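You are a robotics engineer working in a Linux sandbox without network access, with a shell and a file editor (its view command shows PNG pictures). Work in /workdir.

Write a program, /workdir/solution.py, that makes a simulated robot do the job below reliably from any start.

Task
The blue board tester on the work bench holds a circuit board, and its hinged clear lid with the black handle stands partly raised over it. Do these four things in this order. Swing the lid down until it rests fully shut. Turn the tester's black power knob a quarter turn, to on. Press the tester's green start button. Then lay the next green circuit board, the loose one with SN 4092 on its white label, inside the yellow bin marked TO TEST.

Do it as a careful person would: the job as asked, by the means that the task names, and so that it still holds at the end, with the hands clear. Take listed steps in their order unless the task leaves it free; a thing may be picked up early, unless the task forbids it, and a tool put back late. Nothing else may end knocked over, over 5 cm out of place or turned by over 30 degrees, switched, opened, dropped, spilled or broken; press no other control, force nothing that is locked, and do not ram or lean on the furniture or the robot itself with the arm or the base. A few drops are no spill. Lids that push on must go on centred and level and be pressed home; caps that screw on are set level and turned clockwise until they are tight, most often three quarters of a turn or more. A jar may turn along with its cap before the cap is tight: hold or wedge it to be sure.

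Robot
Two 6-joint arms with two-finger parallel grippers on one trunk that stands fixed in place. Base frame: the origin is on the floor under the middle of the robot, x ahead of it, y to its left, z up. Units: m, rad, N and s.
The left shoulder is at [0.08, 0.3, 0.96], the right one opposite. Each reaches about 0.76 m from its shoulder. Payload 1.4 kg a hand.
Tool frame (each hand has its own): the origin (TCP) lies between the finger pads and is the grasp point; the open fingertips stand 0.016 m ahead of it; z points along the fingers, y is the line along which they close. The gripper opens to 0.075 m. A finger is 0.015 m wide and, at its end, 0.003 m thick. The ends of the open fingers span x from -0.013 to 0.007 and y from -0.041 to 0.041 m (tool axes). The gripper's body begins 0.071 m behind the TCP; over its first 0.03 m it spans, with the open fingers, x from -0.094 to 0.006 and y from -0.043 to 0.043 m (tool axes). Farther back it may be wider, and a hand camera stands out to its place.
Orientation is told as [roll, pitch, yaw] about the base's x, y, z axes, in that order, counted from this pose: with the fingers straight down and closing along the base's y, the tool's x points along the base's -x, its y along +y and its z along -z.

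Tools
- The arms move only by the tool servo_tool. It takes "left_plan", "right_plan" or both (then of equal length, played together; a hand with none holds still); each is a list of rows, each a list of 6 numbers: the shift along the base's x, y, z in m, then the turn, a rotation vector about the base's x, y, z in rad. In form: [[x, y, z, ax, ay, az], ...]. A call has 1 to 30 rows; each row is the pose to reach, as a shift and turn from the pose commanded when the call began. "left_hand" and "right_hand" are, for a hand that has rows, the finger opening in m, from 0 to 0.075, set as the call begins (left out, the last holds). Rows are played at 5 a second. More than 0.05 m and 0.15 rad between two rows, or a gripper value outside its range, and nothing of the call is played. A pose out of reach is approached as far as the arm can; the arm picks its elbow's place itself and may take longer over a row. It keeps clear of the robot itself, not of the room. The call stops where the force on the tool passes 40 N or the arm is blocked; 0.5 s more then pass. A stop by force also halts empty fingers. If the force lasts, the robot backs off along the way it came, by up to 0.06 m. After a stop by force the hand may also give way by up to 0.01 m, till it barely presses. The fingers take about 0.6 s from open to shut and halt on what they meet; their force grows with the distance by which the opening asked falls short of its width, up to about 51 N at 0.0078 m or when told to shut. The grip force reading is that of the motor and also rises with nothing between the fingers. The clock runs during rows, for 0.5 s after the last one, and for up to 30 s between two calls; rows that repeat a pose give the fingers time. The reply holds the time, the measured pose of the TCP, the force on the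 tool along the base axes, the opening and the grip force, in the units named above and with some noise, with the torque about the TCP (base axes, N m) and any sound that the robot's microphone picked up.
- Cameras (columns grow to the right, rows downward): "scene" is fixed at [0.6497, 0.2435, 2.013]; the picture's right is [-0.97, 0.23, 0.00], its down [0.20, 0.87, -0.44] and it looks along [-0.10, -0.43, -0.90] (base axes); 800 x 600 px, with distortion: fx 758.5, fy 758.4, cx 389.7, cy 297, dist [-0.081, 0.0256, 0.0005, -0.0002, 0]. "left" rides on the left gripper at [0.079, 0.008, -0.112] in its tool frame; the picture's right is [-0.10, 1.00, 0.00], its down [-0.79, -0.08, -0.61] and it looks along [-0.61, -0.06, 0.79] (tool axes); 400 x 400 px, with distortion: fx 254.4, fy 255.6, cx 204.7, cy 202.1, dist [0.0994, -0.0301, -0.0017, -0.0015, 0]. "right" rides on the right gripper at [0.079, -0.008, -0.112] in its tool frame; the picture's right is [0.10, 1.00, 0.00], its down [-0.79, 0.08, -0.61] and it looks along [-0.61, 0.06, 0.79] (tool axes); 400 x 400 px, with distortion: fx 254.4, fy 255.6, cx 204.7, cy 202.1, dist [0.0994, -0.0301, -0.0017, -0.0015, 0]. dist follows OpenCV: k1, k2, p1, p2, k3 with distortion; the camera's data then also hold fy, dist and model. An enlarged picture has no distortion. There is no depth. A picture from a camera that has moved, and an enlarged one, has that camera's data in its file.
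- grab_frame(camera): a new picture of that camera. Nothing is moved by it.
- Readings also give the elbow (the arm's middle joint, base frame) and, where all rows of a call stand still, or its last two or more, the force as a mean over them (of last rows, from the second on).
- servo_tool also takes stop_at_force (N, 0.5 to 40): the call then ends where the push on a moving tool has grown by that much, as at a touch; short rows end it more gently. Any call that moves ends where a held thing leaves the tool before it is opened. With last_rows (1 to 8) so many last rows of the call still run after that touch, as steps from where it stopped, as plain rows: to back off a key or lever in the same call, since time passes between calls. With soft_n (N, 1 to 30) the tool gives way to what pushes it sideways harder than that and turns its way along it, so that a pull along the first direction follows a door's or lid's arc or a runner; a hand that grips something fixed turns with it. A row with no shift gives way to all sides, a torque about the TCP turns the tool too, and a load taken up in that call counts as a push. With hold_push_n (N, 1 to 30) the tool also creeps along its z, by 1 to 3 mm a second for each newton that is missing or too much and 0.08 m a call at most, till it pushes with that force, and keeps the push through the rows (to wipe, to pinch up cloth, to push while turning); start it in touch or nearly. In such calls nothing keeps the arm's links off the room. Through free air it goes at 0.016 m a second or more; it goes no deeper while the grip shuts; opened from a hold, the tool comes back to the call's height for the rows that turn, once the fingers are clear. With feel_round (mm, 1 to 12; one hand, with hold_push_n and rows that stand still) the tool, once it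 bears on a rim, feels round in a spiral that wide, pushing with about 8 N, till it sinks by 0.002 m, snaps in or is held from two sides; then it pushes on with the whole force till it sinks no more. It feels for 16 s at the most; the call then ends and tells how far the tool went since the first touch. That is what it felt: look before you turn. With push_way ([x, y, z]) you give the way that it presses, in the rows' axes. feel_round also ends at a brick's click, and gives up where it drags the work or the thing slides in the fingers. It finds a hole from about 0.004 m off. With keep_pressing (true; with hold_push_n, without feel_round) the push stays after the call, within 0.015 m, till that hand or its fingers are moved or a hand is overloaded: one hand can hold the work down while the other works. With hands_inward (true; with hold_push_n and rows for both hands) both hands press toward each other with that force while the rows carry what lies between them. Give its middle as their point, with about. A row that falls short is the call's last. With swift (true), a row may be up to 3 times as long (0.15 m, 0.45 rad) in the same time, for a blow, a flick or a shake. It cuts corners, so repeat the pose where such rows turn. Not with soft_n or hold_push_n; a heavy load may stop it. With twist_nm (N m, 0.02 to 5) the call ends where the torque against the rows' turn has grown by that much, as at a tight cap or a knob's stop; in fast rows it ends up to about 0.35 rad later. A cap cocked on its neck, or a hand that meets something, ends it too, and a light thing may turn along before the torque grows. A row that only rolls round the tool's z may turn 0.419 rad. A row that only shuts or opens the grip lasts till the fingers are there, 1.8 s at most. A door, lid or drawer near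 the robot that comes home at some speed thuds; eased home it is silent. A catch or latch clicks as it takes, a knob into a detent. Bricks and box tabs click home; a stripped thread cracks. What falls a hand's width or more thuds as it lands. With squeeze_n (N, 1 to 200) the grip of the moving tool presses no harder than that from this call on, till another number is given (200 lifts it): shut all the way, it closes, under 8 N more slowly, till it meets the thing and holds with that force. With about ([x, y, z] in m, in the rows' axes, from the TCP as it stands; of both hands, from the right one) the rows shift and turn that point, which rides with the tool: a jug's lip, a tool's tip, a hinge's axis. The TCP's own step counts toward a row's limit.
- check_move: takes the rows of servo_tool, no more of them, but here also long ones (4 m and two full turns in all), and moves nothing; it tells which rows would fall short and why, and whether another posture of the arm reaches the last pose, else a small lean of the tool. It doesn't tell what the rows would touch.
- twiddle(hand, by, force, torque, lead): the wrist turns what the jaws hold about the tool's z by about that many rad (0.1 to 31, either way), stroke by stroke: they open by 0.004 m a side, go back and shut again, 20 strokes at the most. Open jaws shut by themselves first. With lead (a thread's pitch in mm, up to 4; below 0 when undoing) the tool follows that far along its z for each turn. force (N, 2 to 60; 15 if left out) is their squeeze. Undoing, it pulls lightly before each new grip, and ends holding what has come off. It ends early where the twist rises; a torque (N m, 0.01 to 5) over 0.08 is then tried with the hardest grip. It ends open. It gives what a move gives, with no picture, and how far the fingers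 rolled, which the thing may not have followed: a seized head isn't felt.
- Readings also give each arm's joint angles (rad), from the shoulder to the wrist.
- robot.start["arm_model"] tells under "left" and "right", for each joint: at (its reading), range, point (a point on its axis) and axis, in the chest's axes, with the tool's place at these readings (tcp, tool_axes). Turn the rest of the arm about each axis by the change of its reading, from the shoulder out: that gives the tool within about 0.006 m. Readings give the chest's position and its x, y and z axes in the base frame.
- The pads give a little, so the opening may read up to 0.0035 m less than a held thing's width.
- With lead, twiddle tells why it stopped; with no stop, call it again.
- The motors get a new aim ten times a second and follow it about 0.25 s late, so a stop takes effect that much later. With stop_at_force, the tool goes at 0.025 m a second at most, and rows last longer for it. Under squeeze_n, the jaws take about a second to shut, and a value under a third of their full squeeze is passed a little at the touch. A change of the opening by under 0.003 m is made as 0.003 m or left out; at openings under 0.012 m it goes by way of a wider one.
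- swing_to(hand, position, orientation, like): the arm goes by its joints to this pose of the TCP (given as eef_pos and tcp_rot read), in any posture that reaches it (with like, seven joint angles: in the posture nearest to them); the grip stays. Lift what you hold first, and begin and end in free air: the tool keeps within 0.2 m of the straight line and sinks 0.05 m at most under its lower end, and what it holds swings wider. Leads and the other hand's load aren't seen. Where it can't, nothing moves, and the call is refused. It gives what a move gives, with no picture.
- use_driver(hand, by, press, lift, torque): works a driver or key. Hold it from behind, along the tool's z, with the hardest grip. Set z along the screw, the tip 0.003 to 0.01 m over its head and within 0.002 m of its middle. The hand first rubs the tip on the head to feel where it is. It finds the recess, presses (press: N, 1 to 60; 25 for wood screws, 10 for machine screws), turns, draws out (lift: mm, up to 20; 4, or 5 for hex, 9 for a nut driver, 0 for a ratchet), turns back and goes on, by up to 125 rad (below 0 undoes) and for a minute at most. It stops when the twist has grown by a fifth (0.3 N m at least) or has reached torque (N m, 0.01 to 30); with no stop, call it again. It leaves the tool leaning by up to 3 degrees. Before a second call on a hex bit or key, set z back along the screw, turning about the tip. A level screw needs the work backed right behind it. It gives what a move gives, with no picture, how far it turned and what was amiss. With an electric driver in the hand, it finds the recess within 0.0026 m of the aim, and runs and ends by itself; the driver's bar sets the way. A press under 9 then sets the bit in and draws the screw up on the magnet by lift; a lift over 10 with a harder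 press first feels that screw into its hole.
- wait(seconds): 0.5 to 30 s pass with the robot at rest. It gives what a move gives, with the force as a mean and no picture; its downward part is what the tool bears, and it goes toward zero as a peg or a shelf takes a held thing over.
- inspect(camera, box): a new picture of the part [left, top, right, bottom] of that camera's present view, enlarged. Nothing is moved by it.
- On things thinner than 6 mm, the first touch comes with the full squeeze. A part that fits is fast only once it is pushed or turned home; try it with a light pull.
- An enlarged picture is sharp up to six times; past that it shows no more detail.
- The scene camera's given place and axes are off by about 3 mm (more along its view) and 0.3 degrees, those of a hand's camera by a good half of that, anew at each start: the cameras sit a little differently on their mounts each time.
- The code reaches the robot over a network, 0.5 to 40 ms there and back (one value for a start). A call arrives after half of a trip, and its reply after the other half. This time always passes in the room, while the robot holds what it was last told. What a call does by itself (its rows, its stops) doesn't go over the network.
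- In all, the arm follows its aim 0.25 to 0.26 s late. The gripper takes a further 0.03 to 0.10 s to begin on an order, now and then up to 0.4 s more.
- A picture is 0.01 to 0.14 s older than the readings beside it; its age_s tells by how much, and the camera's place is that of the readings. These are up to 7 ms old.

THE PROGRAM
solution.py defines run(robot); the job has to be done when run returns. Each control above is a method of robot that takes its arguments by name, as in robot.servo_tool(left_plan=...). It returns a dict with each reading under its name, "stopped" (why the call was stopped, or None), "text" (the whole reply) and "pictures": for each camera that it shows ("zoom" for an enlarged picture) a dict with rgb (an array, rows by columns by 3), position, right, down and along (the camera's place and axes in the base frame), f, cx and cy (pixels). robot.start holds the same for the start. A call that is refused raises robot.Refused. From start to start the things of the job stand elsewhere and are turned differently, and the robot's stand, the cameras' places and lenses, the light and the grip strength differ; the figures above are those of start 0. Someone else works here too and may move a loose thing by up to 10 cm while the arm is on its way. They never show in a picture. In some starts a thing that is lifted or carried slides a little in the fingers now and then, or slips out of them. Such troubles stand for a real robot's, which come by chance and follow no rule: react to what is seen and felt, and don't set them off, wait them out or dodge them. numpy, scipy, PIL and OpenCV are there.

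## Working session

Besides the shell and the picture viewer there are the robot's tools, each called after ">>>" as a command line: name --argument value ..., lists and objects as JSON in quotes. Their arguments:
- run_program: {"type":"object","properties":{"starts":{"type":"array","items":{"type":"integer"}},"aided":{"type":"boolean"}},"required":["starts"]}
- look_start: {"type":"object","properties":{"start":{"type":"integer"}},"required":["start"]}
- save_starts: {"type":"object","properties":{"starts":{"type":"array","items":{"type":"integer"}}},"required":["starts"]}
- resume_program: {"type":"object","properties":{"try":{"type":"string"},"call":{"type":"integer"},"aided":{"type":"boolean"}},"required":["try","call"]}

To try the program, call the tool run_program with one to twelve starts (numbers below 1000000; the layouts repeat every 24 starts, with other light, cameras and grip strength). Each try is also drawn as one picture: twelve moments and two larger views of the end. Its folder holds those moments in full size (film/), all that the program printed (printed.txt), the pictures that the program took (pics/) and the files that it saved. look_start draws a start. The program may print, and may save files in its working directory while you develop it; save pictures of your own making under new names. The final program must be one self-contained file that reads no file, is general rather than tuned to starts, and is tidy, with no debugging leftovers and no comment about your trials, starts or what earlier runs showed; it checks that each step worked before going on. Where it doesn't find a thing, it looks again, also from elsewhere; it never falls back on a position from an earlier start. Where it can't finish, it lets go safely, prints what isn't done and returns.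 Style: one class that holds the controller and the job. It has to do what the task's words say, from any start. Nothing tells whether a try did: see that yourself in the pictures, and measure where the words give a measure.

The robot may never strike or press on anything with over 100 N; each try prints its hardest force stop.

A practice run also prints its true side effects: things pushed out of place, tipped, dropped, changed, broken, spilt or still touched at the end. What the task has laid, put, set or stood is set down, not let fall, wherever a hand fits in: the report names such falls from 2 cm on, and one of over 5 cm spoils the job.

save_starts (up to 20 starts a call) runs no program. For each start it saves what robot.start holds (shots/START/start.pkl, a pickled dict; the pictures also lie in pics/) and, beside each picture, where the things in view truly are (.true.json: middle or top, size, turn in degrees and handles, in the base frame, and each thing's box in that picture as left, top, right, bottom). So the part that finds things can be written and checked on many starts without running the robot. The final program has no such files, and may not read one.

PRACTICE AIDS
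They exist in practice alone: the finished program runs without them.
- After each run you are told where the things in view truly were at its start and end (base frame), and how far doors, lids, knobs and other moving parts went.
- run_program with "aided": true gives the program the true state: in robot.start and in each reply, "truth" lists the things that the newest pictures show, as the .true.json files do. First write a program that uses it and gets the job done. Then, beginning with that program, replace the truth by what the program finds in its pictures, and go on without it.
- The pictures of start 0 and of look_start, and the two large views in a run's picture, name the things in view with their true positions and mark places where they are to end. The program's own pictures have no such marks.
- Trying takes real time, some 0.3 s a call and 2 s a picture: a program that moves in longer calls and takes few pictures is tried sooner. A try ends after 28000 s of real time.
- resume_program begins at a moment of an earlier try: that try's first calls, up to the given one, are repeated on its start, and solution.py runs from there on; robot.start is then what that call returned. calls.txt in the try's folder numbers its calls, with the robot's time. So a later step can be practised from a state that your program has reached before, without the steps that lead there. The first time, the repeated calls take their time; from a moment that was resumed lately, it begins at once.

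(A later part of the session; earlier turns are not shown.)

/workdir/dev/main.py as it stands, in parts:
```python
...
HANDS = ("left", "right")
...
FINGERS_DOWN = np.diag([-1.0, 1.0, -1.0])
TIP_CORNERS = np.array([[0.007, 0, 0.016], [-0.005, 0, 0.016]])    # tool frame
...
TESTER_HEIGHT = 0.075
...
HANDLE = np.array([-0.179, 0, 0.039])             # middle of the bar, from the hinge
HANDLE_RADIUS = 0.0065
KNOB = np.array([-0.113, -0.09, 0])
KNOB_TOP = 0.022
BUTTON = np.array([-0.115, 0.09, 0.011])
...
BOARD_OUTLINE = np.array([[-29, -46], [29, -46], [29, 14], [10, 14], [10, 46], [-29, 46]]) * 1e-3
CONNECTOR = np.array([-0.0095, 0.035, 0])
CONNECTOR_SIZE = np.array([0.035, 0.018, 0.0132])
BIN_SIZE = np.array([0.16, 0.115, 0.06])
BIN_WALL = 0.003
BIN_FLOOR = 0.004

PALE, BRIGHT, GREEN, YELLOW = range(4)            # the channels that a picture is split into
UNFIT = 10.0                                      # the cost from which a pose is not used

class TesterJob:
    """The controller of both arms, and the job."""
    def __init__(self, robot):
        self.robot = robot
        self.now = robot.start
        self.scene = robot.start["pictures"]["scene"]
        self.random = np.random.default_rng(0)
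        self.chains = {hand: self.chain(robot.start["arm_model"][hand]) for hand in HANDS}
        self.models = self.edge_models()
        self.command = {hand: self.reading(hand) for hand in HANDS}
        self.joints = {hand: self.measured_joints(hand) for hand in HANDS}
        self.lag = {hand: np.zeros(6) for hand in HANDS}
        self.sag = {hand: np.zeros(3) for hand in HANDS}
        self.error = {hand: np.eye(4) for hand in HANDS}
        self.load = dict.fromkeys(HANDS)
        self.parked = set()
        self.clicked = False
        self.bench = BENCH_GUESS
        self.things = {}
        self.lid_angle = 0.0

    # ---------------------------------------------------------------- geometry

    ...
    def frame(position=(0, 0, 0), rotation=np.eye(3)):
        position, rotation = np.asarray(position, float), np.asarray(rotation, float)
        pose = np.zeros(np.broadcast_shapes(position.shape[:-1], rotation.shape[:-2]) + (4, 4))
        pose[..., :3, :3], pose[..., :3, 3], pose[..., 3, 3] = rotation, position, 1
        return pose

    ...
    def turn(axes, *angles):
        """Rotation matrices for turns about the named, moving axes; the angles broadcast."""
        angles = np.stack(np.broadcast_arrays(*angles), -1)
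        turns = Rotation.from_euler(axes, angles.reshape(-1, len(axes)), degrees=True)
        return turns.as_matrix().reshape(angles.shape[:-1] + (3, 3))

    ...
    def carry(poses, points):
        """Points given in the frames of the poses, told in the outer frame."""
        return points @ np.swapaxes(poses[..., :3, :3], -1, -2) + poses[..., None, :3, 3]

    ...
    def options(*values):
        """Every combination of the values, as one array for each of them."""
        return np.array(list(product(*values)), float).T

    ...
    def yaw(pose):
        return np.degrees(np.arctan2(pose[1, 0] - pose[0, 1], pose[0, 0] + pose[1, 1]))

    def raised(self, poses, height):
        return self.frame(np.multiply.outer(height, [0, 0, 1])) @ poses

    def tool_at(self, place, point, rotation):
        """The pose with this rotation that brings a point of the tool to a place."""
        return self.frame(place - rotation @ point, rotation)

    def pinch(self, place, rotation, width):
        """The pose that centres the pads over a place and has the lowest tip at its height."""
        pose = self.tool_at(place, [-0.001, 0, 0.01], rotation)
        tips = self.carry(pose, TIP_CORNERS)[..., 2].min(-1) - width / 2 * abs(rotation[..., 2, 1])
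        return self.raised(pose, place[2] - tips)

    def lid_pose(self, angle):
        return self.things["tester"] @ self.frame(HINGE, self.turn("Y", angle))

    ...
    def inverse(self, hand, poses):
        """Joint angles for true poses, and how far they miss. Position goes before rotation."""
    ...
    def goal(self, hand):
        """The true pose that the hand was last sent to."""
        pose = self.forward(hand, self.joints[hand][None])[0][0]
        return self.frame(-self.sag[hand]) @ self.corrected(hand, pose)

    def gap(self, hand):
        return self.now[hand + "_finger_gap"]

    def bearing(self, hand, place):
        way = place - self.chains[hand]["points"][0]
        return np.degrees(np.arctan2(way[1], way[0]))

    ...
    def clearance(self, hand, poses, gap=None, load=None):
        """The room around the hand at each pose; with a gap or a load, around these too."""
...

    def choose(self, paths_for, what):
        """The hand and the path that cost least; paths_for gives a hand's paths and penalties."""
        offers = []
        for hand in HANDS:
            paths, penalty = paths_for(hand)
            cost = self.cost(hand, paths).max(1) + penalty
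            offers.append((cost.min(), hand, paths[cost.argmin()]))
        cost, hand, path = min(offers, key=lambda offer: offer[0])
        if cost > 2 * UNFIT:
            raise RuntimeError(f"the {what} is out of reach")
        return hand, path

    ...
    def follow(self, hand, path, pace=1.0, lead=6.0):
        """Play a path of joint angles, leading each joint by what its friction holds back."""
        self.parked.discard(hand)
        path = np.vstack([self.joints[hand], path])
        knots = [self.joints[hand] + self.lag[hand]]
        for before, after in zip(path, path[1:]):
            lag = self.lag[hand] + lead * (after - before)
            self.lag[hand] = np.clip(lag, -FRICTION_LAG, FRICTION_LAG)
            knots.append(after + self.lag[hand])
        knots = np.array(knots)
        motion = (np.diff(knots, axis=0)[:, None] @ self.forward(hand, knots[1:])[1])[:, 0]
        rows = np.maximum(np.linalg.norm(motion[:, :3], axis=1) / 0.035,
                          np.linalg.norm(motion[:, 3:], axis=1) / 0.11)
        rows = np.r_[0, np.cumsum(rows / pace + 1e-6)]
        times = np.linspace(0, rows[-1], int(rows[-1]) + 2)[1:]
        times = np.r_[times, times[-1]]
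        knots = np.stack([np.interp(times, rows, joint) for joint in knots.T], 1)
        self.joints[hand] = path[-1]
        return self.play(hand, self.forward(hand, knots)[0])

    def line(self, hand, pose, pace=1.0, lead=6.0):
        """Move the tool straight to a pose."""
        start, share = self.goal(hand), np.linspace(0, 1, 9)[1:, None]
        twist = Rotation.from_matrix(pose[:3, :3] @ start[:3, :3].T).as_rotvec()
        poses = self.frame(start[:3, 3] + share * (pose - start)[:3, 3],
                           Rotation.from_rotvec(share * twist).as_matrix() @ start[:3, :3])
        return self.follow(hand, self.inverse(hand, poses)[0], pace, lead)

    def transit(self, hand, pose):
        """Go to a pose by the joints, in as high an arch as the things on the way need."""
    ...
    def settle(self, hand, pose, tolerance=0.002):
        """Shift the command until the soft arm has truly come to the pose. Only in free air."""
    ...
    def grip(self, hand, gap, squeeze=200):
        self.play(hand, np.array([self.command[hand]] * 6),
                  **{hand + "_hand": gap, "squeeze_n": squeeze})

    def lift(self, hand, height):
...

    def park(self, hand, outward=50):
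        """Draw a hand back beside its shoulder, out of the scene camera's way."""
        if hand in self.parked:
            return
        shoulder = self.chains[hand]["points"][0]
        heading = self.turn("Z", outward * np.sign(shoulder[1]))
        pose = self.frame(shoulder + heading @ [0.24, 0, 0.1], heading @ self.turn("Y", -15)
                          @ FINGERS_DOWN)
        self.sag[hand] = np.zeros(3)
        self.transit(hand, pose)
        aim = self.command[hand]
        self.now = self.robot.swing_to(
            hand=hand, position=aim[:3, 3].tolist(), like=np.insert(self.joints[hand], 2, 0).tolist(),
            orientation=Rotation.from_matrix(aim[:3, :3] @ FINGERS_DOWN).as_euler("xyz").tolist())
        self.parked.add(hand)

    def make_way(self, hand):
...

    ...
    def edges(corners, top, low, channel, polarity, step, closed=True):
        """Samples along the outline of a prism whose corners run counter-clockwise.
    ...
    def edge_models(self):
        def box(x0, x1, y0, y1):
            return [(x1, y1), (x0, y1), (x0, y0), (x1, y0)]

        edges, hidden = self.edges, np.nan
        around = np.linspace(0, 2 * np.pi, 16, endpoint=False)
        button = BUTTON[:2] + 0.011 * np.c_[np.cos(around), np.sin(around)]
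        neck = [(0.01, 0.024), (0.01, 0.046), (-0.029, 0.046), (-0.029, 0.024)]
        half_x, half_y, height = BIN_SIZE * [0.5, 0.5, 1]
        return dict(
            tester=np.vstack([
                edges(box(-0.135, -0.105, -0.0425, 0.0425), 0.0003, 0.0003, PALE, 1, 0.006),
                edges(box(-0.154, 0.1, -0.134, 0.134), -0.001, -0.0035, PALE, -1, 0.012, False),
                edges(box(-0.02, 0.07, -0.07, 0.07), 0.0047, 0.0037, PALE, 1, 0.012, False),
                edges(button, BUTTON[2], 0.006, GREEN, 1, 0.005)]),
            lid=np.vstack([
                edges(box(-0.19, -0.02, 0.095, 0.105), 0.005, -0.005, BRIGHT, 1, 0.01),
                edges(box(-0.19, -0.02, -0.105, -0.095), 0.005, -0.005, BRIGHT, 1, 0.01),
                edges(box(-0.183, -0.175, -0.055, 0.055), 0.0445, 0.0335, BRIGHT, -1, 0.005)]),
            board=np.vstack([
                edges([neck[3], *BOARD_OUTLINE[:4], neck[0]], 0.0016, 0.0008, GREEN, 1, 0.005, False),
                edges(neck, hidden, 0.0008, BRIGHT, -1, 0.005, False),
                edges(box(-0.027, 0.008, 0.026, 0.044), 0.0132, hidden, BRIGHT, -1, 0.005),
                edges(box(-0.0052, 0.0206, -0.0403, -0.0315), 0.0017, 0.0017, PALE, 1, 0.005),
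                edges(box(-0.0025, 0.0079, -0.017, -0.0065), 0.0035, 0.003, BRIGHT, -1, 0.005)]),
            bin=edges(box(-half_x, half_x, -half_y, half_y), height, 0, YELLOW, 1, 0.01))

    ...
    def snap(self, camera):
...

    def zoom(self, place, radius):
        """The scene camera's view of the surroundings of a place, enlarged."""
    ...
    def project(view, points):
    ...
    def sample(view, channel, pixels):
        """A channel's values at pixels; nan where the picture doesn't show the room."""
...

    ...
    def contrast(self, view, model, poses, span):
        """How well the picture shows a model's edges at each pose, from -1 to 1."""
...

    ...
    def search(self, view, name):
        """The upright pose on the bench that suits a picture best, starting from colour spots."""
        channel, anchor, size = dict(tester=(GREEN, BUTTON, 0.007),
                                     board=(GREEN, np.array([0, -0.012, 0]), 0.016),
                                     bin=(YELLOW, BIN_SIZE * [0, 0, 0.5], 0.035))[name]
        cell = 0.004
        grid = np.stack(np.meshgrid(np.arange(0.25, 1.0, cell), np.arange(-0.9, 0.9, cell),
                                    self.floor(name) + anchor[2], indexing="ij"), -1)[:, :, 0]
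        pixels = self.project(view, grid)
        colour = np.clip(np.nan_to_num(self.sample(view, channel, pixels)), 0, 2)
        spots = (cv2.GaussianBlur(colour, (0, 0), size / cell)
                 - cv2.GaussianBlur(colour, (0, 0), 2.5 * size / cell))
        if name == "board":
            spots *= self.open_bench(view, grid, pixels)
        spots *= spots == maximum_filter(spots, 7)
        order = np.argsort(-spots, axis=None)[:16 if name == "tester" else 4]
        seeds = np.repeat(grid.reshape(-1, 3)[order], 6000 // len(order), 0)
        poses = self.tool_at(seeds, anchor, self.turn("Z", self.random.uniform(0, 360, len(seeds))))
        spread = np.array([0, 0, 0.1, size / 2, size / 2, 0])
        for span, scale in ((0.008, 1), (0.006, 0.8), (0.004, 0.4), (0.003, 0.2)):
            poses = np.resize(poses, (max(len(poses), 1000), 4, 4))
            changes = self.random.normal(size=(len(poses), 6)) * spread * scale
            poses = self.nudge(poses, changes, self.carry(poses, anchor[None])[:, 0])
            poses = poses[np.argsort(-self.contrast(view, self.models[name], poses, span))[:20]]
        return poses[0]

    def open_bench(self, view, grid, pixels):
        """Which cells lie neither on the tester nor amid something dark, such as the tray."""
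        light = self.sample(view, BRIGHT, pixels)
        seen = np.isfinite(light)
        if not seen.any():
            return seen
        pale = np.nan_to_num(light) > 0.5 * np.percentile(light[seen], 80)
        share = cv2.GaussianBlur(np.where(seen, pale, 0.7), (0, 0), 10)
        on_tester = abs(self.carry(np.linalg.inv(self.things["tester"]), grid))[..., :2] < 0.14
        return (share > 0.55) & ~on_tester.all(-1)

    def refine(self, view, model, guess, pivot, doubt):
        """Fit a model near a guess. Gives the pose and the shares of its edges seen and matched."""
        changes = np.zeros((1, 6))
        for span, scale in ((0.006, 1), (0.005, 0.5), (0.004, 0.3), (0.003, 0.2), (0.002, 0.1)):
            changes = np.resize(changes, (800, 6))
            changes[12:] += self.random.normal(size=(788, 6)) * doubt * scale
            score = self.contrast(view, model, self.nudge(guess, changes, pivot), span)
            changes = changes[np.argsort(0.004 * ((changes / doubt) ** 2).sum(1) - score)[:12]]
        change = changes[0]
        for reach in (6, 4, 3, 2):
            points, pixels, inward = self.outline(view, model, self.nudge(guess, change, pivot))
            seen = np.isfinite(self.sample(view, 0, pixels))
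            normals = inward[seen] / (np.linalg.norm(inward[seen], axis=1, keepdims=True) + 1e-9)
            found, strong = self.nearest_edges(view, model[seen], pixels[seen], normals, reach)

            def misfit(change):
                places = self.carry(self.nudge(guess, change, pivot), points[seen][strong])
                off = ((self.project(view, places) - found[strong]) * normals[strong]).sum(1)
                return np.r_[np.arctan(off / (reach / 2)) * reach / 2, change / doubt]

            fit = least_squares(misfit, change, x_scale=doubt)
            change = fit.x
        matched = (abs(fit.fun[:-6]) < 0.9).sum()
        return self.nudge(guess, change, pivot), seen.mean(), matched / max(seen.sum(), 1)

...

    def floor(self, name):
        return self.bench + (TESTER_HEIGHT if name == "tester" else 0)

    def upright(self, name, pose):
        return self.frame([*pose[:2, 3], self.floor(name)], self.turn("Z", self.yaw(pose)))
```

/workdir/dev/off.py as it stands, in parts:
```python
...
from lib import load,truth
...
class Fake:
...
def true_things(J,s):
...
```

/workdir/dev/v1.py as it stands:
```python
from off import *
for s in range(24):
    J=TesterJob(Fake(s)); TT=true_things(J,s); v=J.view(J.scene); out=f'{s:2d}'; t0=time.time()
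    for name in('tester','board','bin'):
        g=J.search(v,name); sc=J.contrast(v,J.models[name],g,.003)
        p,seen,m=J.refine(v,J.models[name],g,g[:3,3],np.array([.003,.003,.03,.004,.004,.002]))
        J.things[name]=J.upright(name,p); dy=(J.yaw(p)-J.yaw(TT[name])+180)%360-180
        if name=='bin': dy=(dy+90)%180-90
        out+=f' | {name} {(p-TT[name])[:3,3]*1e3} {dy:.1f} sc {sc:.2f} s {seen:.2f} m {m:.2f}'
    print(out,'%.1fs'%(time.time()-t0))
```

View /workdir/dev/m.png

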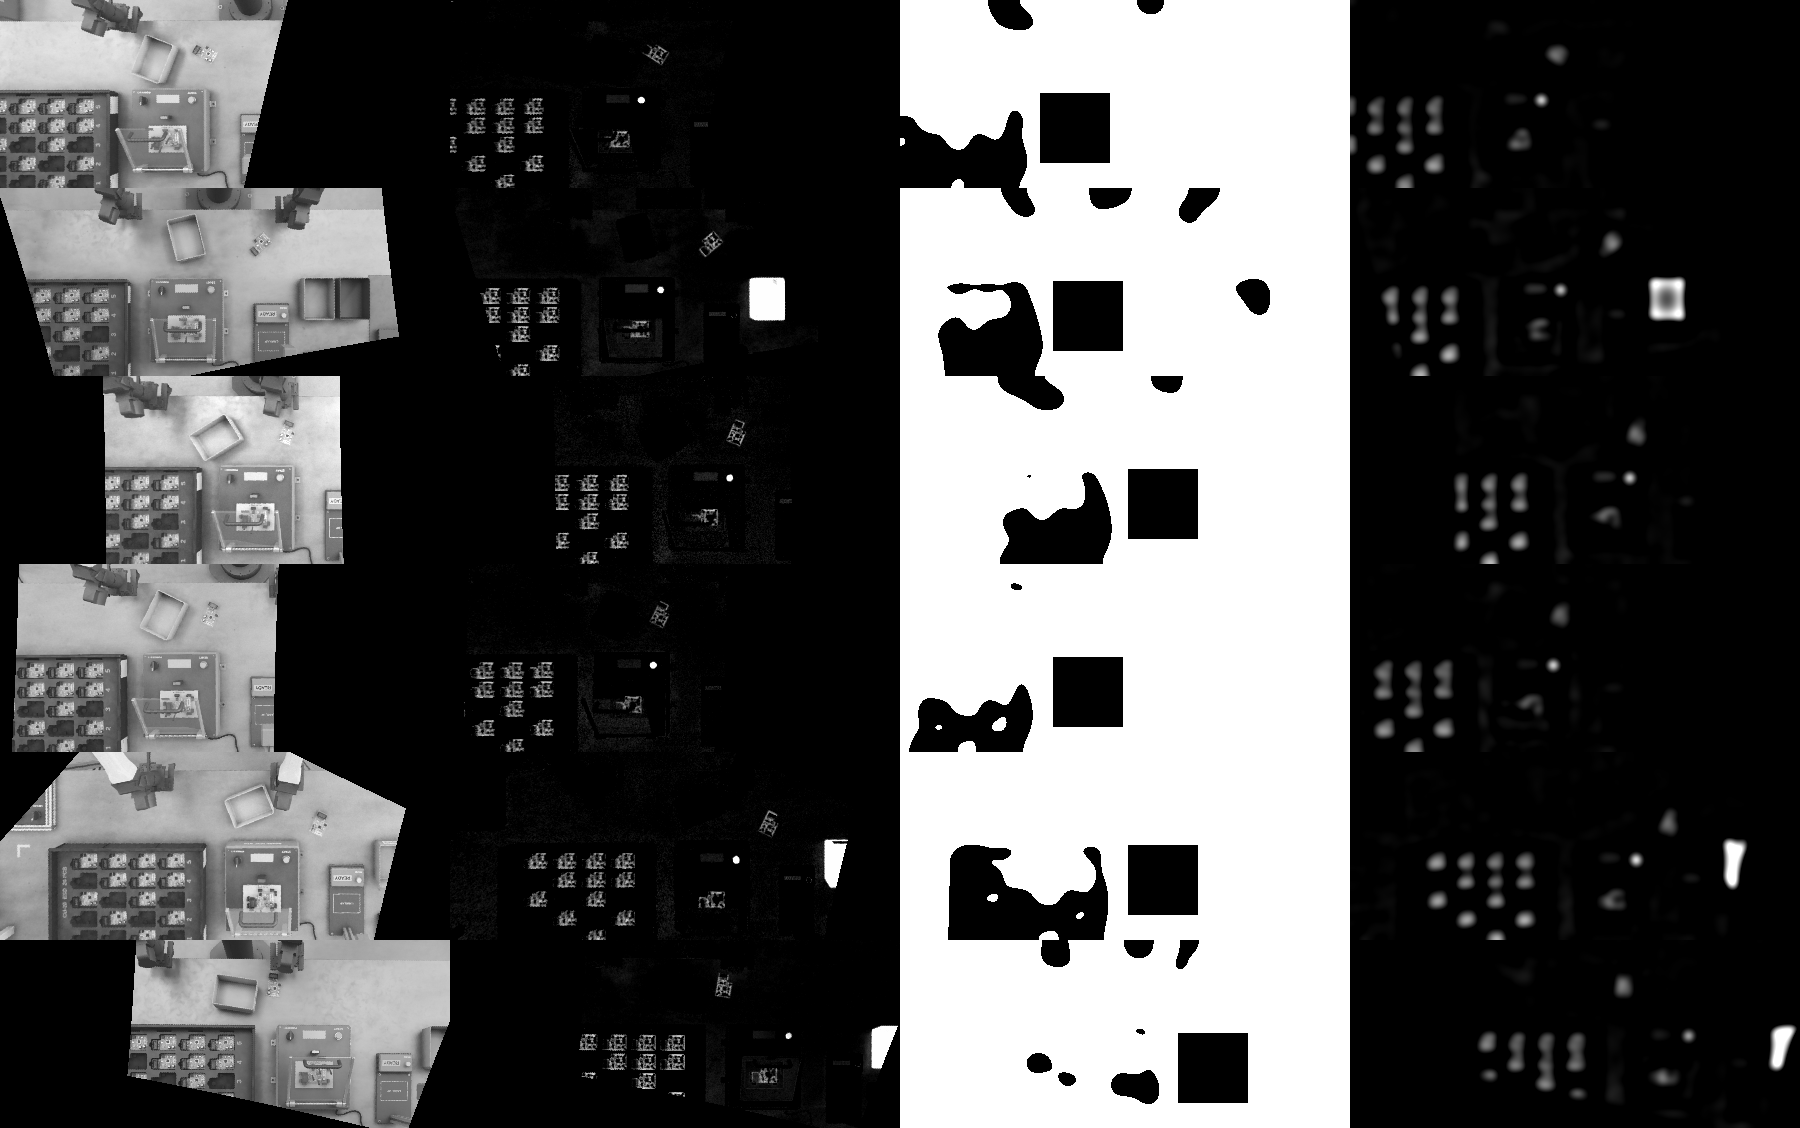

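```bash
cd /workdir/dev && python3 - <<'EOF'
s=open('main.py').read()
a=s.index('        pixels = self.project(view, grid)\n'); b=s.index('        spots *= spots == maximum_filter')
s=s[:a]+'''        colour = np.nan_to_num(self.sample(view, channel, self.project(view, grid)))
        if name == "board":
            deep = cv2.dilate((cv2.blur(colour, (3, 3)) > 2.5).astype(np.uint8), np.ones((5, 5)))
            colour *= self.on_open_bench(grid) & (deep == 0)
        colour = np.clip(colour, 0, 2)
        spots = (cv2.GaussianBlur(colour, (0, 0), size / cell)
                 - cv2.GaussianBlur(colour, (0, 0), 2.5 * size / cell))
'''+s[b:]
a=s.index('    def open_bench'); b=s.index('    def refine')
s=s[:a]+'''    def on_open_bench(self, points):
        """Whether points lie in front of the row of the tester and the tray of other boards."""
        x, y, _ = np.moveaxis(self.carry(np.linalg.inv(self.things["tester"]), points), -1, 0)
        return x < np.where(abs(y) < 0.14, -0.16, -0.125)

'''+s[b:]
open('main.py','w').write(s)
EOF
python3 v1.py | cut -d'|' -f1,3
```

```text
 0 | board [4.7 1.4 0.1] 0.3 sc 0.60 s 0.74 m 0.92 
 1 | board [ 3.6 -5.5  0.2] 1.1 sc 0.60 s 0.86 m 0.93 
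 2 | board [8.2 1.3 0.7] 0.6 sc 0.65 s 0.86 m 0.97 
 3 | board [-0.1 -1.6  0.1] 1.1 sc 0.67 s 0.86 m 0.97 
 4 | board [  3.7 -12.1   0.7] 0.7 sc 0.57 s 0.78 m 0.90 
 5 | board [ 3.3 -0.0  0.7] 1.4 sc 0.51 s 0.78 m 0.83 
 6 | board [3.0 1.9 0.5] 0.6 sc 0.66 s 0.85 m 0.98 
 7 | board [-4.7 -3.4  0.4] -0.3 sc 0.59 s 0.78 m 0.96 
 8 | board [ 3.9 -3.4  0.3] -0.0 sc 0.57 s 0.86 m 0.99 
 9 | board [-4.2  4.1  0.5] 1.5 sc 0.43 s 0.78 m 0.77 
10 | board [-4.3  7.0  0.0] 4.7 sc 0.27 s 0.86 m 0.33 
11 | board [-7.7  3.6  0.4] 0.3 sc 0.56 s 0.86 m 0.88 
12 | board [1.1 2.9 0.7] 0.2 sc 0.53 s 0.86 m 0.81 
13 | board [ -1.4 -11.2   0.7] 0.9 sc 0.54 s 0.78 m 0.94 
14 | board [1.3 1.4 0.1] 0.5 sc 0.62 s 0.78 m 0.98 
15 | board [-0.7  2.6  0.7] -0.4 sc 0.54 s 0.78 m 0.98 
16 | board [-1.9  1.1  0.2] 0.5 sc 0.58 s 0.86 m 0.76 
17 | board [4.2 3.3 0.4] -0.3 sc 0.57 s 0.78 m 0.93 
18 | board [ 2.2 -4.6  0.0] -0.3 sc 0.59 s 0.78 m 0.95 
19 | board [ 0.9 -3.2  0.3] -2.1 sc 0.34 s 0.78 m 0.67 
20 | board [ 1.8 -4.7 -0.1] 1.1 sc 0.52 s 0.78 m 0.94 
21 | board [-0.6 -6.9  0.2] -0.1 sc 0.57 s 0.78 m 0.95 
22 | board [-4.6 -4.0  0.6] -0.1 sc 0.60 s 0.78 m 0.90 
23 | board [5.5 1.4 0.7] 0.2 sc 0.60 s 0.78 m 0.91 
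```

```bash
cd /workdir/dev && python3 - <<'EOF'
s=open('main.py').read()
a=s.index('    def floor(self, name):')
s=s[:a]+'''    def floor(self, name):
        return self.bench + (TESTER_HEIGHT if name == "tester" else 0)

    def in_bin(self, points):
        """Which points lie over the floor of the bin."""
        local = self.carry(np.linalg.inv(self.things["bin"]), points)
        return (abs(local[..., :2]) < BIN_SIZE[:2] / 2).all(-1)

    def upright(self, name, pose):
        """The pose levelled and set on what carries the thing."""
        height = self.floor(name)
        if name == "board" and self.in_bin(pose[None, :3, 3])[0]:
            height += BIN_FLOOR
        return self.frame([*pose[:2, 3], height], self.turn("Z", self.yaw(pose)))

    def spot(self, name):
        """Look for a thing with the scene camera. True if it was found."""
        guess = self.upright(name, self.search(self.snap("scene"), name))
        view = self.zoom(guess[:3, 3], dict(tester=0.21, board=0.09, bin=0.15)[name])
        doubt = np.array([0.003, 0.003, 0.03, 0.004, 0.004, 0.01 if name == "tester" else 0.002])
        pose, seen, matched = self.refine(view, self.models[name], guess, guess[:3, 3], doubt)
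        if seen < 0.5 or matched < 0.5:
            return False
        if name == "tester":
            self.bench = pose[2, 3] - TESTER_HEIGHT
        self.things[name] = self.upright(name, pose)
        return True

    def sight(self, hand, name, anywhere=False):
        """Fit a thing in a hand's picture, and correct the hand's pose or the thing's by it."""
        view, tool, known = self.snap(hand), self.tool(hand), self.things.get(name)
        guess = self.upright(name, self.search(view, name)) if anywhere else known
        doubt = np.array([0.03, 0.03, 0.03, 0.007, 0.007, 0.006])
        pose, seen, matched = self.refine(view, self.models[name], guess, tool[:3, 3], doubt)
        if seen < 0.25 or matched < 0.6:
            return False
        if anywhere:
            self.things[name] = self.upright(name, pose)
        tool, reading = self.things[name] @ np.linalg.inv(pose) @ tool, self.reading(hand)
        self.error[hand] = self.frame((tool - reading)[:3, 3], tool[:3, :3] @ reading[:3, :3].T)
        return True

    def find(self, name):
        """Find a thing with the arms out of the way; failing that, from the hands' cameras."""
        for outward in (50, 85):
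            for hand in HANDS:
                self.park(hand, outward)
            if self.spot(name):
                return
        for hand, heading in product(HANDS, (0, -40, -20, 25)):
            self.make_way(hand)
            shoulder = self.chains[hand]["points"][0]
            way = self.turn("Z", heading * np.sign(shoulder[1]))
            place = shoulder * [1, 1, 0] + way @ [0.46, 0, self.bench + 0.2]
            self.transit(hand, self.frame(place, way @ self.turn("Y", -25) @ FINGERS_DOWN))
            if self.sight(hand, name, anywhere=True):
                return
        raise RuntimeError(f"the {name} was not found")

    def best_angle(self, views, name, angles, poses, spans):
        score = sum(self.contrast(view, self.models[name], poses, span)
                    for view in views for span in spans)
        return angles[np.argmax(score)]

    def read_tester(self):
        """Measure the lid's and the knob's angles, and take down what the display shows."""
        tester = self.things["tester"]
        angles = np.arange(-2, 100, 0.5)
        self.lid_angle = self.best_angle([self.zoom(tester[:3, 3], 0.21)], "lid", angles,
                                         self.lid_pose(angles), (0.002, 0.004))
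        view = self.zoom(self.carry(tester, KNOB[None] * [1, 0.3, 1])[0], 0.11)
        angles, x, y = self.options(range(-10, 101), *[np.linspace(-0.001, 0.001, 5)] * 2)
        poses = tester @ self.frame(KNOB + np.c_[x, y, 0 * x], self.turn("Z", -angles))
        self.knob_angle = self.best_angle([view], "knob", angles, poses, (0.0005, 0.001))
        screen = self.options(np.linspace(-0.131, -0.109, 20), np.linspace(-0.039, 0.039, 70), [0]).T
        light = self.sample(view, BRIGHT, self.project(view, self.carry(tester, screen)))
        self.display = light < 0.7 * np.nanpercentile(light, 80)

    # -------------------------------------------------------------- the tester

    def stand_by(self, hand):
        """Hold a hand in front of the tester, where both cameras see it, and take its bearings."""
        self.make_way(hand)
        tester = self.things["tester"]
        heading = self.turn("Z", self.bearing(hand, tester[:3, 3]))
        for back, height, lean in ((0.27, 0.11, 60), (0.24, 0.15, 45), (0.31, 0.08, 65)):
            pose = self.frame(tester[:3, 3] + heading @ [-back, 0, height],
                              heading @ self.turn("Y", -lean) @ FINGERS_DOWN)
            self.transit(hand, pose)
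            if self.sight(hand, "tester"):
                return

    def lid_paths(self, hand):
        """Arcs on which the straight edges of the shut fingers bear on the handle from above."""
        first, last, side = self.options((95, 100, 105, 112), (70, 80, 90), (-0.03, 0, 0.03))
        angles = np.linspace(self.lid_angle + 10, -5, 14)
        share = np.clip(angles / max(self.lid_angle, 30), 0, 1)
        places = np.swapaxes(self.carry(self.lid_pose(angles), HANDLE + np.outer(side, [0, 1, 0])), 0, 1)
        heading = self.bearing(hand, places[0, 0])
        rotations = self.turn("ZY", heading, -last[:, None] - np.outer(first - last, share))
        paths = self.tool_at(places, [0.007 + HANDLE_RADIUS, 0, -0.008], rotations @ FINGERS_DOWN)
        return paths, (first + last - 165) / 30 + 20 * abs(side)

    def shut_lid(self):
        for attempt in range(4):
            hand, _ = self.choose(self.lid_paths, "lid")
            self.grip(hand, 0)
            self.stand_by(hand)
            hand, path = self.choose(self.lid_paths, "lid", [hand])
            short = path[0] @ self.frame([-0.01, 0, -0.07])
            self.transit(hand, short)
            self.line(hand, path[0])
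            self.follow(hand, self.inverse(hand, path)[0], pace=0.25)
            if attempt:
                self.line(hand, self.raised(path[-1], -0.012 * attempt), pace=0.25)
            self.line(hand, self.raised(path[-1], 0.05))
            self.line(hand, self.goal(hand) @ self.frame([0, 0, -0.08]))
            self.lid_angle = 0.0
            self.stand_by(hand)
            self.read_tester()
            if self.lid_angle < 2.5:
                return
        raise RuntimeError("the lid doesn't stay shut")

    def knob_paths(self, hand):
        """Paths that hold the knob's fin between the pads from where it stands to past its stop."""
        first, last, tilt = self.options((30, 40, 50), (0, 15, 30, 45), (0, 8, 15, 22, 29, 36))
        angles = np.linspace(self.knob_angle, 104, 14)
        share = np.clip(angles / 90, 0, 1)
        rotations = self.turn("ZXY", -angles, np.outer(tilt, np.sin(share * np.pi / 2)),
                              -first[:, None] - np.outer(last - first, share))
        paths = self.pinch(KNOB + [0, 0, 0.007], rotations @ FINGERS_DOWN, 0.011)
        return self.things["tester"] @ paths, (tilt / 20) ** 2 + abs(first - last) / 60

    def turn_knob(self):
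        for attempt in range(4):
            hand, _ = self.choose(self.knob_paths, "knob")
            self.grip(hand, 0.03)
            self.stand_by(hand)
            hand, path = self.choose(self.knob_paths, "knob", [hand])
            self.come_down(hand, path[0], "tester", (0.05, 0.025))
            self.grip(hand, 0, squeeze=15 + 5 * attempt)
            if 0.004 < self.gap(hand) < 0.02:
                joints = self.inverse(hand, path)[0]
                self.follow(hand, joints[:9], pace=0.5)
                self.clicked = False
                for step in joints[9:]:
                    if not self.clicked:
                        self.follow(hand, step, pace=0.5)
            self.grip(hand, 0.028)
            self.lift(hand, 0.05)
            self.stand_by(hand)
            self.read_tester()
            if self.knob_angle > 84 and self.display.mean() > 0.03:
                return
        raise RuntimeError("the knob doesn't turn to on")

    def come_down(self, hand, pose, name, heights):
        """Lower the hand on a pose, checking its aim on the thing at each of the heights."""
        self.transit(hand, self.raised(pose, heights[0] + 0.01))
        for height in heights:
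            self.line(hand, self.raised(pose, height))
            self.sight(hand, name)
            self.line(hand, self.raised(pose, height - 0.004))
            self.settle(hand, self.raised(pose, height - 0.004))
        self.line(hand, pose, pace=0.4)

    def button_paths(self, hand):
        """Strokes of the shut fingertips, from above the button to below its travel."""
        lean, roll = self.options((25, 35, 45, 55, 62), (-90, 90))
        button = self.carry(self.things["tester"], BUTTON[None])[0]
        rotations = self.turn("ZYZ", self.bearing(hand, button), -lean, roll) @ FINGERS_DOWN
        touch = self.tool_at(button, TIP_CORNERS.mean(0), rotations)
        return self.raised(touch[:, None], np.array([0.006, 0.06, -0.02])), (lean / 40) ** 2

    def press_start(self):
        before = self.display
        for attempt in range(3):
            hand, _ = self.choose(self.button_paths, "button")
            self.grip(hand, 0)
            self.stand_by(hand)
            hand, path = self.choose(self.button_paths, "button", [hand])
            self.come_down(hand, path[0], "tester", (0.045, 0.015))
            self.clicked = False
            for depth in (0.02, 0.03, 0.04):
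                self.line(hand, self.raised(path[0], -depth), pace=0.4)
                if self.clicked:
                    break
            clicked = self.clicked
            self.line(hand, path[1])
            self.stand_by(hand)
            self.read_tester()
            if clicked or (self.display != before).mean() > 0.1:
                return
        raise RuntimeError("the start button doesn't answer")

    # --------------------------------------------------------------- the board

    def grasps(self):
        """Tool poses on the board's connector, with the widths they close on and their penalties."""
        heading, lean, tilt = self.options((0, 90, 180, 270), range(-15, 56, 10), (-1, 0, 1))
        width = np.where(heading % 180 == 0, CONNECTOR_SIZE[1], CONNECTOR_SIZE[0])
        rotations = self.turn("ZXY", heading, tilt * np.degrees(0.004 / width), -lean)
        poses = self.pinch(CONNECTOR + [0, 0, 0.0035], rotations @ FINGERS_DOWN, width)
        return poses, width, 1.5 * abs(tilt) + ((lean - 20) / 35) ** 2

    def berths(self):
        """Poses of the board on the floor of the bin, and their penalties."""
        skew, half, x, y, pitch, roll = self.options(
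            (-24, -12, 0, 12, 24, 90), (0, 180), (-0.016, 0, 0.016), (-0.012, 0, 0.012),
            (-10, 0, 10), (-14, 0, 14))
        poses = self.frame(np.c_[x, y, 0 * x], self.turn("ZXY", 90 + skew + half, pitch, roll))
        corners = self.carry(poses, np.c_[BOARD_OUTLINE, np.zeros(len(BOARD_OUTLINE))])
        room = (BIN_SIZE[:2] / 2 - BIN_WALL - abs(corners[..., :2])).min((1, 2))
        poses = self.raised(poses, BIN_FLOOR - corners[..., 2].min(1))
        penalty = 8 * np.maximum(0, 1 - room / 0.025) ** 2 + 2 * (pitch != 0) + 2 * (roll != 0)
        usable = (room > 0.008) & (pitch * roll == 0)
        return self.things["bin"] @ poses[usable], penalty[usable]

    def reach_cost(self, hand, boards, grasps, widths):
        """The cost of coming down on each of the board's poses with each of the grasps."""
        costs = np.zeros((len(boards), len(grasps)))
        for width in np.unique(widths):
            poses = boards[:, None] @ grasps[widths == width]
            cost = self.cost(hand, poses, width + OPENING)
            fit = cost < UNFIT
            if fit.any():
                above = self.raised(poses[fit][:, None], np.array([0.035, CARRY_HEIGHT]))
                cost[fit] = np.maximum(cost[fit], self.cost(hand, above, width + OPENING).max(1))
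            costs[:, widths == width] = cost
        return costs

    def plan_move(self):
        """The hand, grasp and width that take the board to the bin at the least cost."""
        grasps, widths, penalty = self.grasps()
        berths, berth_penalty = self.berths()
        offers = []
        for hand in HANDS:
            pick = self.reach_cost(hand, self.things["board"][None], grasps, widths)[0] + penalty
            for index in np.flatnonzero(pick < 1.5 * UNFIT):
                place = self.reach_cost(hand, berths, grasps[[index]], widths[[index]])[:, 0]
                offers.append((pick[index] + (place + berth_penalty).min(), hand, index,
                               pick[index], (place + berth_penalty).argmin()))
        return min(offers, default=None)
'''
s=s.replace('''    def choose(self, paths_for, what):''','''    def choose(self, paths_for, what, hands=HANDS):''').replace('''        offers = []
        for hand in HANDS:
            paths, penalty = paths_for(hand)''','''        offers = []
        for hand in hands:
            paths, penalty = paths_for(hand)''')
s=s.replace('''        self.parked = set()''','''        self.parked = dict.fromkeys(HANDS)''').replace("        self.parked.discard(hand)","        self.parked[hand] = None").replace("        if hand in self.parked:","        if self.parked[hand] == outward:").replace("        self.parked.add(hand)","        self.parked[hand] = outward")
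s=s.replace('''        self.lid_angle = 0.0

    # ---''','''        self.lid_angle = self.knob_angle = 0.0
        self.display = None

    # ---''')
s=s.replace('''BIN_FLOOR = 0.004
''','''BIN_FLOOR = 0.004
OPENING = 0.022                                   # how much wider than the connector the hand opens
CARRY_HEIGHT = 0.08
''')
s=s.replace('''            board=np.vstack([''','''            knob=np.vstack([
                edges(box(0.007, 0.0175, -0.0011, 0.0011), KNOB_TOP, KNOB_TOP, BRIGHT, 1, 0.001),
                edges(box(-0.0175, 0.0175, -0.0045, 0.0045), KNOB_TOP, hidden, BRIGHT, -1, 0.002)]),
            board=np.vstack([''')
open('main.py','w').write(s)
EOF
cat > p1.py <<'EOF'
from off import *
for s in range(24):
    J=TesterJob(Fake(s)); J.things=true_things(J,s); J.lid_angle=35; t0=time.time(); out=f'{s:2d} {J.things["tester"][1,3]:.2f}'
    for hand in HANDS: J.error[hand][2,3]=-.006
    for nm,f in(('lid',J.lid_paths),('knob',J.knob_paths),('btn',J.button_paths)):
        best=[]
        for h in HANDS:
            p,pen=f(h); c=J.cost(h,p).max(1)+pen; best.append((c.min(),h,c.argmin()))
        c,h,i=min(best); 
        o=dict(lid=J.options((95, 100, 105, 112), (70, 80, 90), (-30, 0, 30)),knob=J.options((30, 40, 50), (0, 15, 30, 45), (0, 8, 15, 22, 29, 36)),btn=J.options((25, 35, 45, 55, 62), (-90, 90)))[nm][:,i]
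        out+=f' | {nm} {h[0]} {c:.1f} {o.astype(int)}'; J.lid_angle=0
    r=J.plan_move()
    if r: out+=f' | move {r[1][0]} {r[0]:.1f} pick {r[3]:.1f} {J.options((0, 90, 180, 270), range(-15, 56, 10), (-1, 0, 1))[:,r[2]].astype(int)} pen {J.berths()[1][r[4]]:.1f}'
    print(out,'%.1fs'%(time.time()-t0))
EOF
python3 p1.py
```

```text
 0 -0.20 | lid r 2.9 [112  70   0] | knob r 4.4 [50 15 36] | btn r 1.3 [45 90] | move r 2.8 pick 0.1 [180  25   0] pen 1.3 2.1s
 1 0.15 | lid l 6.0 [112  70  30] | knob l 6.4 [50 30 36] | btn l 1.3 [ 45 -90] | move r 4.6 pick 0.6 [ 0 45  0] pen 3.3 1.7s
 2 -0.15 | lid r 4.7 [112  70 -30] | knob r 4.7 [50  0 36] | btn r 1.6 [45 90] | move r 4.3 pick 0.6 [180  45   0] pen 2.0 1.8s
 3 -0.25 | lid r 1.9 [112  70   0] | knob r 3.9 [50 15 36] | btn r 1.3 [45 90] | move r 7.0 pick 2.2 [90 45  1] pen 3.5 2.6s
 4 0.15 | lid l 6.0 [112  70  30] | knob l 6.5 [50 30 36] | btn l 1.3 [ 45 -90] | move l 6.1 pick 0.2 [270  35   0] pen 2.9 2.1s
 5 0.15 | lid l 6.4 [112  70  30] | knob l 6.5 [50 30 36] | btn l 1.3 [45 90] | move l 5.4 pick 2.4 [180  15  -1] pen 2.0 1.8s
 6 0.15 | lid l 6.2 [112  70  30] | knob l 6.5 [50 30 36] | btn l 1.3 [ 45 -90] | move l 2.7 pick 0.0 [180  25   0] pen 1.3 2.0s
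 7 -0.20 | lid r 3.0 [112  70   0] | knob r 4.4 [50 15 36] | btn r 1.3 [45 90] | move r 2.3 pick 0.0 [ 0 15  0] pen 1.3 2.6s
 8 -0.25 | lid r 1.9 [112  70   0] | knob r 3.9 [50 15 36] | btn r 1.3 [45 90] | move r 7.9 pick 3.1 [90 45  1] pen 3.5 1.3s
 9 -0.15 | lid r 4.8 [112  70 -30] | knob r 4.8 [50  0 36] | btn r 1.6 [45 90] | move r 2.3 pick 0.1 [ 0 15  0] pen 1.3 2.0s
10 0.15 | lid l 6.1 [112  70  30] | knob l 6.5 [50 30 36] | btn l 1.3 [ 45 -90] | move l 4.5 pick 0.2 [ 0 35  0] pen 3.7 2.3s
11 -0.10 | lid r 54.6 [112  70  30] | knob r 5.5 [50  0 36] | btn r 2.1 [55 90] | move l 4.3 pick 0.6 [180  45   0] pen 2.0 1.4s
12 0.15 | lid l 6.3 [112  70  30] | knob l 6.5 [50 30 36] | btn l 1.3 [45 90] | move r 3.6 pick 1.7 [180  35  -1] pen 0.9 2.4s
13 -0.15 | lid r 4.7 [112  70 -30] | knob r 4.7 [50  0 36] | btn r 1.6 [45 90] | move r 2.7 pick 0.5 [ 0 15  0] pen 1.3 2.5s
14 -0.25 | lid r 1.9 [112  70   0] | knob r 3.9 [50 15 36] | btn r 1.3 [45 90] | move r 2.7 pick 0.0 [180  25   0] pen 1.3 2.3s
15 -0.25 | lid r 1.9 [112  70   0] | knob r 3.9 [50 15 36] | btn r 1.3 [45 90] | move r 5.7 pick 0.6 [90 45  0] pen 3.5 1.7s
16 0.15 | lid l 6.5 [112  70  30] | knob l 6.6 [50 30 36] | btn l 1.3 [45 90] | move l 2.8 pick 0.2 [ 0 25  0] pen 1.3 1.5s
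17 -0.25 | lid r 1.9 [112  70   0] | knob r 3.9 [50 15 36] | btn r 1.3 [45 90] | move r 4.7 pick 0.9 [180  45   0] pen 2.0 1.0s
18 0.15 | lid l 6.5 [112  70  30] | knob l 6.6 [50 30 36] | btn l 1.3 [45 90] | move l 3.1 pick 1.5 [ 0 15  1] pen 0.0 2.1s
19 -0.10 | lid r 54.6 [112  70  30] | knob r 5.5 [50  0 36] | btn r 1.9 [55 90] | move r 3.0 pick 0.1 [180  15   0] pen 2.0 2.6s
20 -0.10 | lid r 54.5 [112  70  30] | knob r 5.5 [50  0 36] | btn r 1.9 [55 90] | move r 2.7 pick 1.5 [ 0 15  1] pen 0.0 2.2s
21 0.35 | lid l 1.9 [112  70   0] | knob l 3.9 [50 15 36] | btn l 1.3 [45 90] | move l 3.5 pick 0.9 [180  25   0] pen 1.3 1.9s
22 -0.25 | lid r 1.9 [112  70   0] | knob r 3.9 [50 15 36] | btn r 1.3 [45 90] | move r 5.3 pick 0.2 [270  35   0] pen 2.9 1.4s
23 -0.10 | lid r 54.5 [112  70  30] | knob r 5.5 [50  0 36] | btn r 1.9 [55 90] | move l 4.3 pick 0.6 [180  45   0] pen 2.0 1.0s
```

```bash
cd /workdir/dev && cat > p2.py <<'EOF'
from off import *
for s,h in((3,'right'),(11,'right'),(1,'left')):
    J=TesterJob(Fake(s)); J.things=true_things(J,s); J.error[h][2,3]=-.006
    print(s)
    for al in(0,30,60,90,104):
        for tilt in (0,8,15,22,29,36):
            lean=np.arange(-15,56,10.)
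            p=J.things['tester']@J.pinch(KNOB+[0,0,.007],J.turn('ZXY',-al,tilt,-lean)@FINGERS_DOWN,.011)
            q,m=J.inverse(h,p); c=J.clearance(h,p)
            if (m<.002).any(): print('  al',al,'tilt',tilt,' '.join('%d:e%.2f r%.1f c%d'%(l,a[2],a[5],cc*1e3) for l,a,mm,cc in zip(lean,q,m,c) if mm<.002))
            if (q[m<.002,2]>.8).any(): break
EOF
python3 p2.py
```

```text
3
  al 0 tilt 0 35:e0.35 r-0.1 c51 45:e1.01 r-0.1 c47 55:e1.37 r-0.0 c28
  al 30 tilt 0 45:e0.83 r0.4 c40 55:e1.23 r0.3 c13
  al 60 tilt 0 55:e0.35 r0.9 c7
  al 60 tilt 8 45:e0.35 r1.0 c30 55:e0.76 r1.0 c6
  al 60 tilt 15 35:e0.35 r1.0 c50 45:e0.77 r1.0 c34 55:e1.02 r1.0 c8
  al 90 tilt 29 -5:e0.42 r1.4 c57 5:e0.61 r1.5 c56 15:e0.67 r1.5 c54 25:e0.67 r1.6 c50 35:e0.59 r1.6 c36 45:e0.35 r1.7 c13
  al 90 tilt 36 -15:e0.80 r1.3 c49 -5:e0.94 r1.4 c56 5:e1.03 r1.5 c59 15:e1.06 r1.5 c56 25:e1.06 r1.6 c51 35:e1.01 r1.6 c31 45:e0.90 r1.7 c10 55:e0.69 r1.8 c-11
  al 104 tilt 29 -15:e0.78 r1.6 c57 -5:e0.77 r1.6 c57 5:e0.69 r1.7 c53 15:e0.49 r1.8 c48
  al 104 tilt 36 -15:e1.10 r1.6 c53 -5:e1.10 r1.6 c58 5:e1.07 r1.7 c56 15:e0.98 r1.8 c52 25:e0.82 r1.8 c38 35:e0.46 r2.0 c21
11
  al 0 tilt 0 45:e0.90 r0.2 c40 55:e1.30 r0.1 c14
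  al 30 tilt 0 45:e0.35 r0.6 c43 55:e0.90 r0.6 c20
  al 60 tilt 22 45:e0.55 r1.3 c32 55:e0.68 r1.3 c6
  al 60 tilt 29 15:e0.47 r1.2 c54 25:e0.74 r1.3 c59 35:e0.88 r1.3 c52 45:e0.96 r1.3 c28 55:e1.00 r1.4 c6
  al 90 tilt 29 -15:e0.67 r1.6 c54 -5:e0.64 r1.7 c57 5:e0.52 r1.7 c56
  al 90 tilt 36 -15:e1.03 r1.6 c49 -5:e1.03 r1.7 c56 5:e0.99 r1.7 c59 15:e0.88 r1.8 c56 25:e0.68 r1.9 c51 35:e0.35 r1.9 c31
  al 104 tilt 22 -15:e0.48 r1.9 c49
  al 104 tilt 29 -15:e0.93 r1.9 c57 -5:e0.76 r1.9 c57 5:e0.35 r2.0 c53
1
  al 0 tilt 0 55:e0.88 r0.3 c57
  al 30 tilt 0 45:e0.35 r-0.1 c51 55:e1.02 r-0.1 c52
  al 60 tilt 0 55:e0.38 r-0.5 c7
  al 60 tilt 8 55:e0.77 r-0.6 c6
  al 60 tilt 15 45:e0.40 r-0.7 c34 55:e0.96 r-0.7 c8
  al 90 tilt 29 35:e0.35 r-1.2 c36 45:e0.55 r-1.3 c13 55:e0.69 r-1.3 c-9
  al 90 tilt 36 15:e0.35 r-1.2 c56 25:e0.68 r-1.2 c51 35:e0.85 r-1.3 c31 45:e0.95 r-1.3 c10 55:e0.99 r-1.3 c-11
  al 104 tilt 36 5:e0.35 r-1.4 c56 15:e0.44 r-1.4 c52 25:e0.55 r-1.5 c38 35:e0.53 r-1.5 c21 45:e0.36 r-1.6 c5
```

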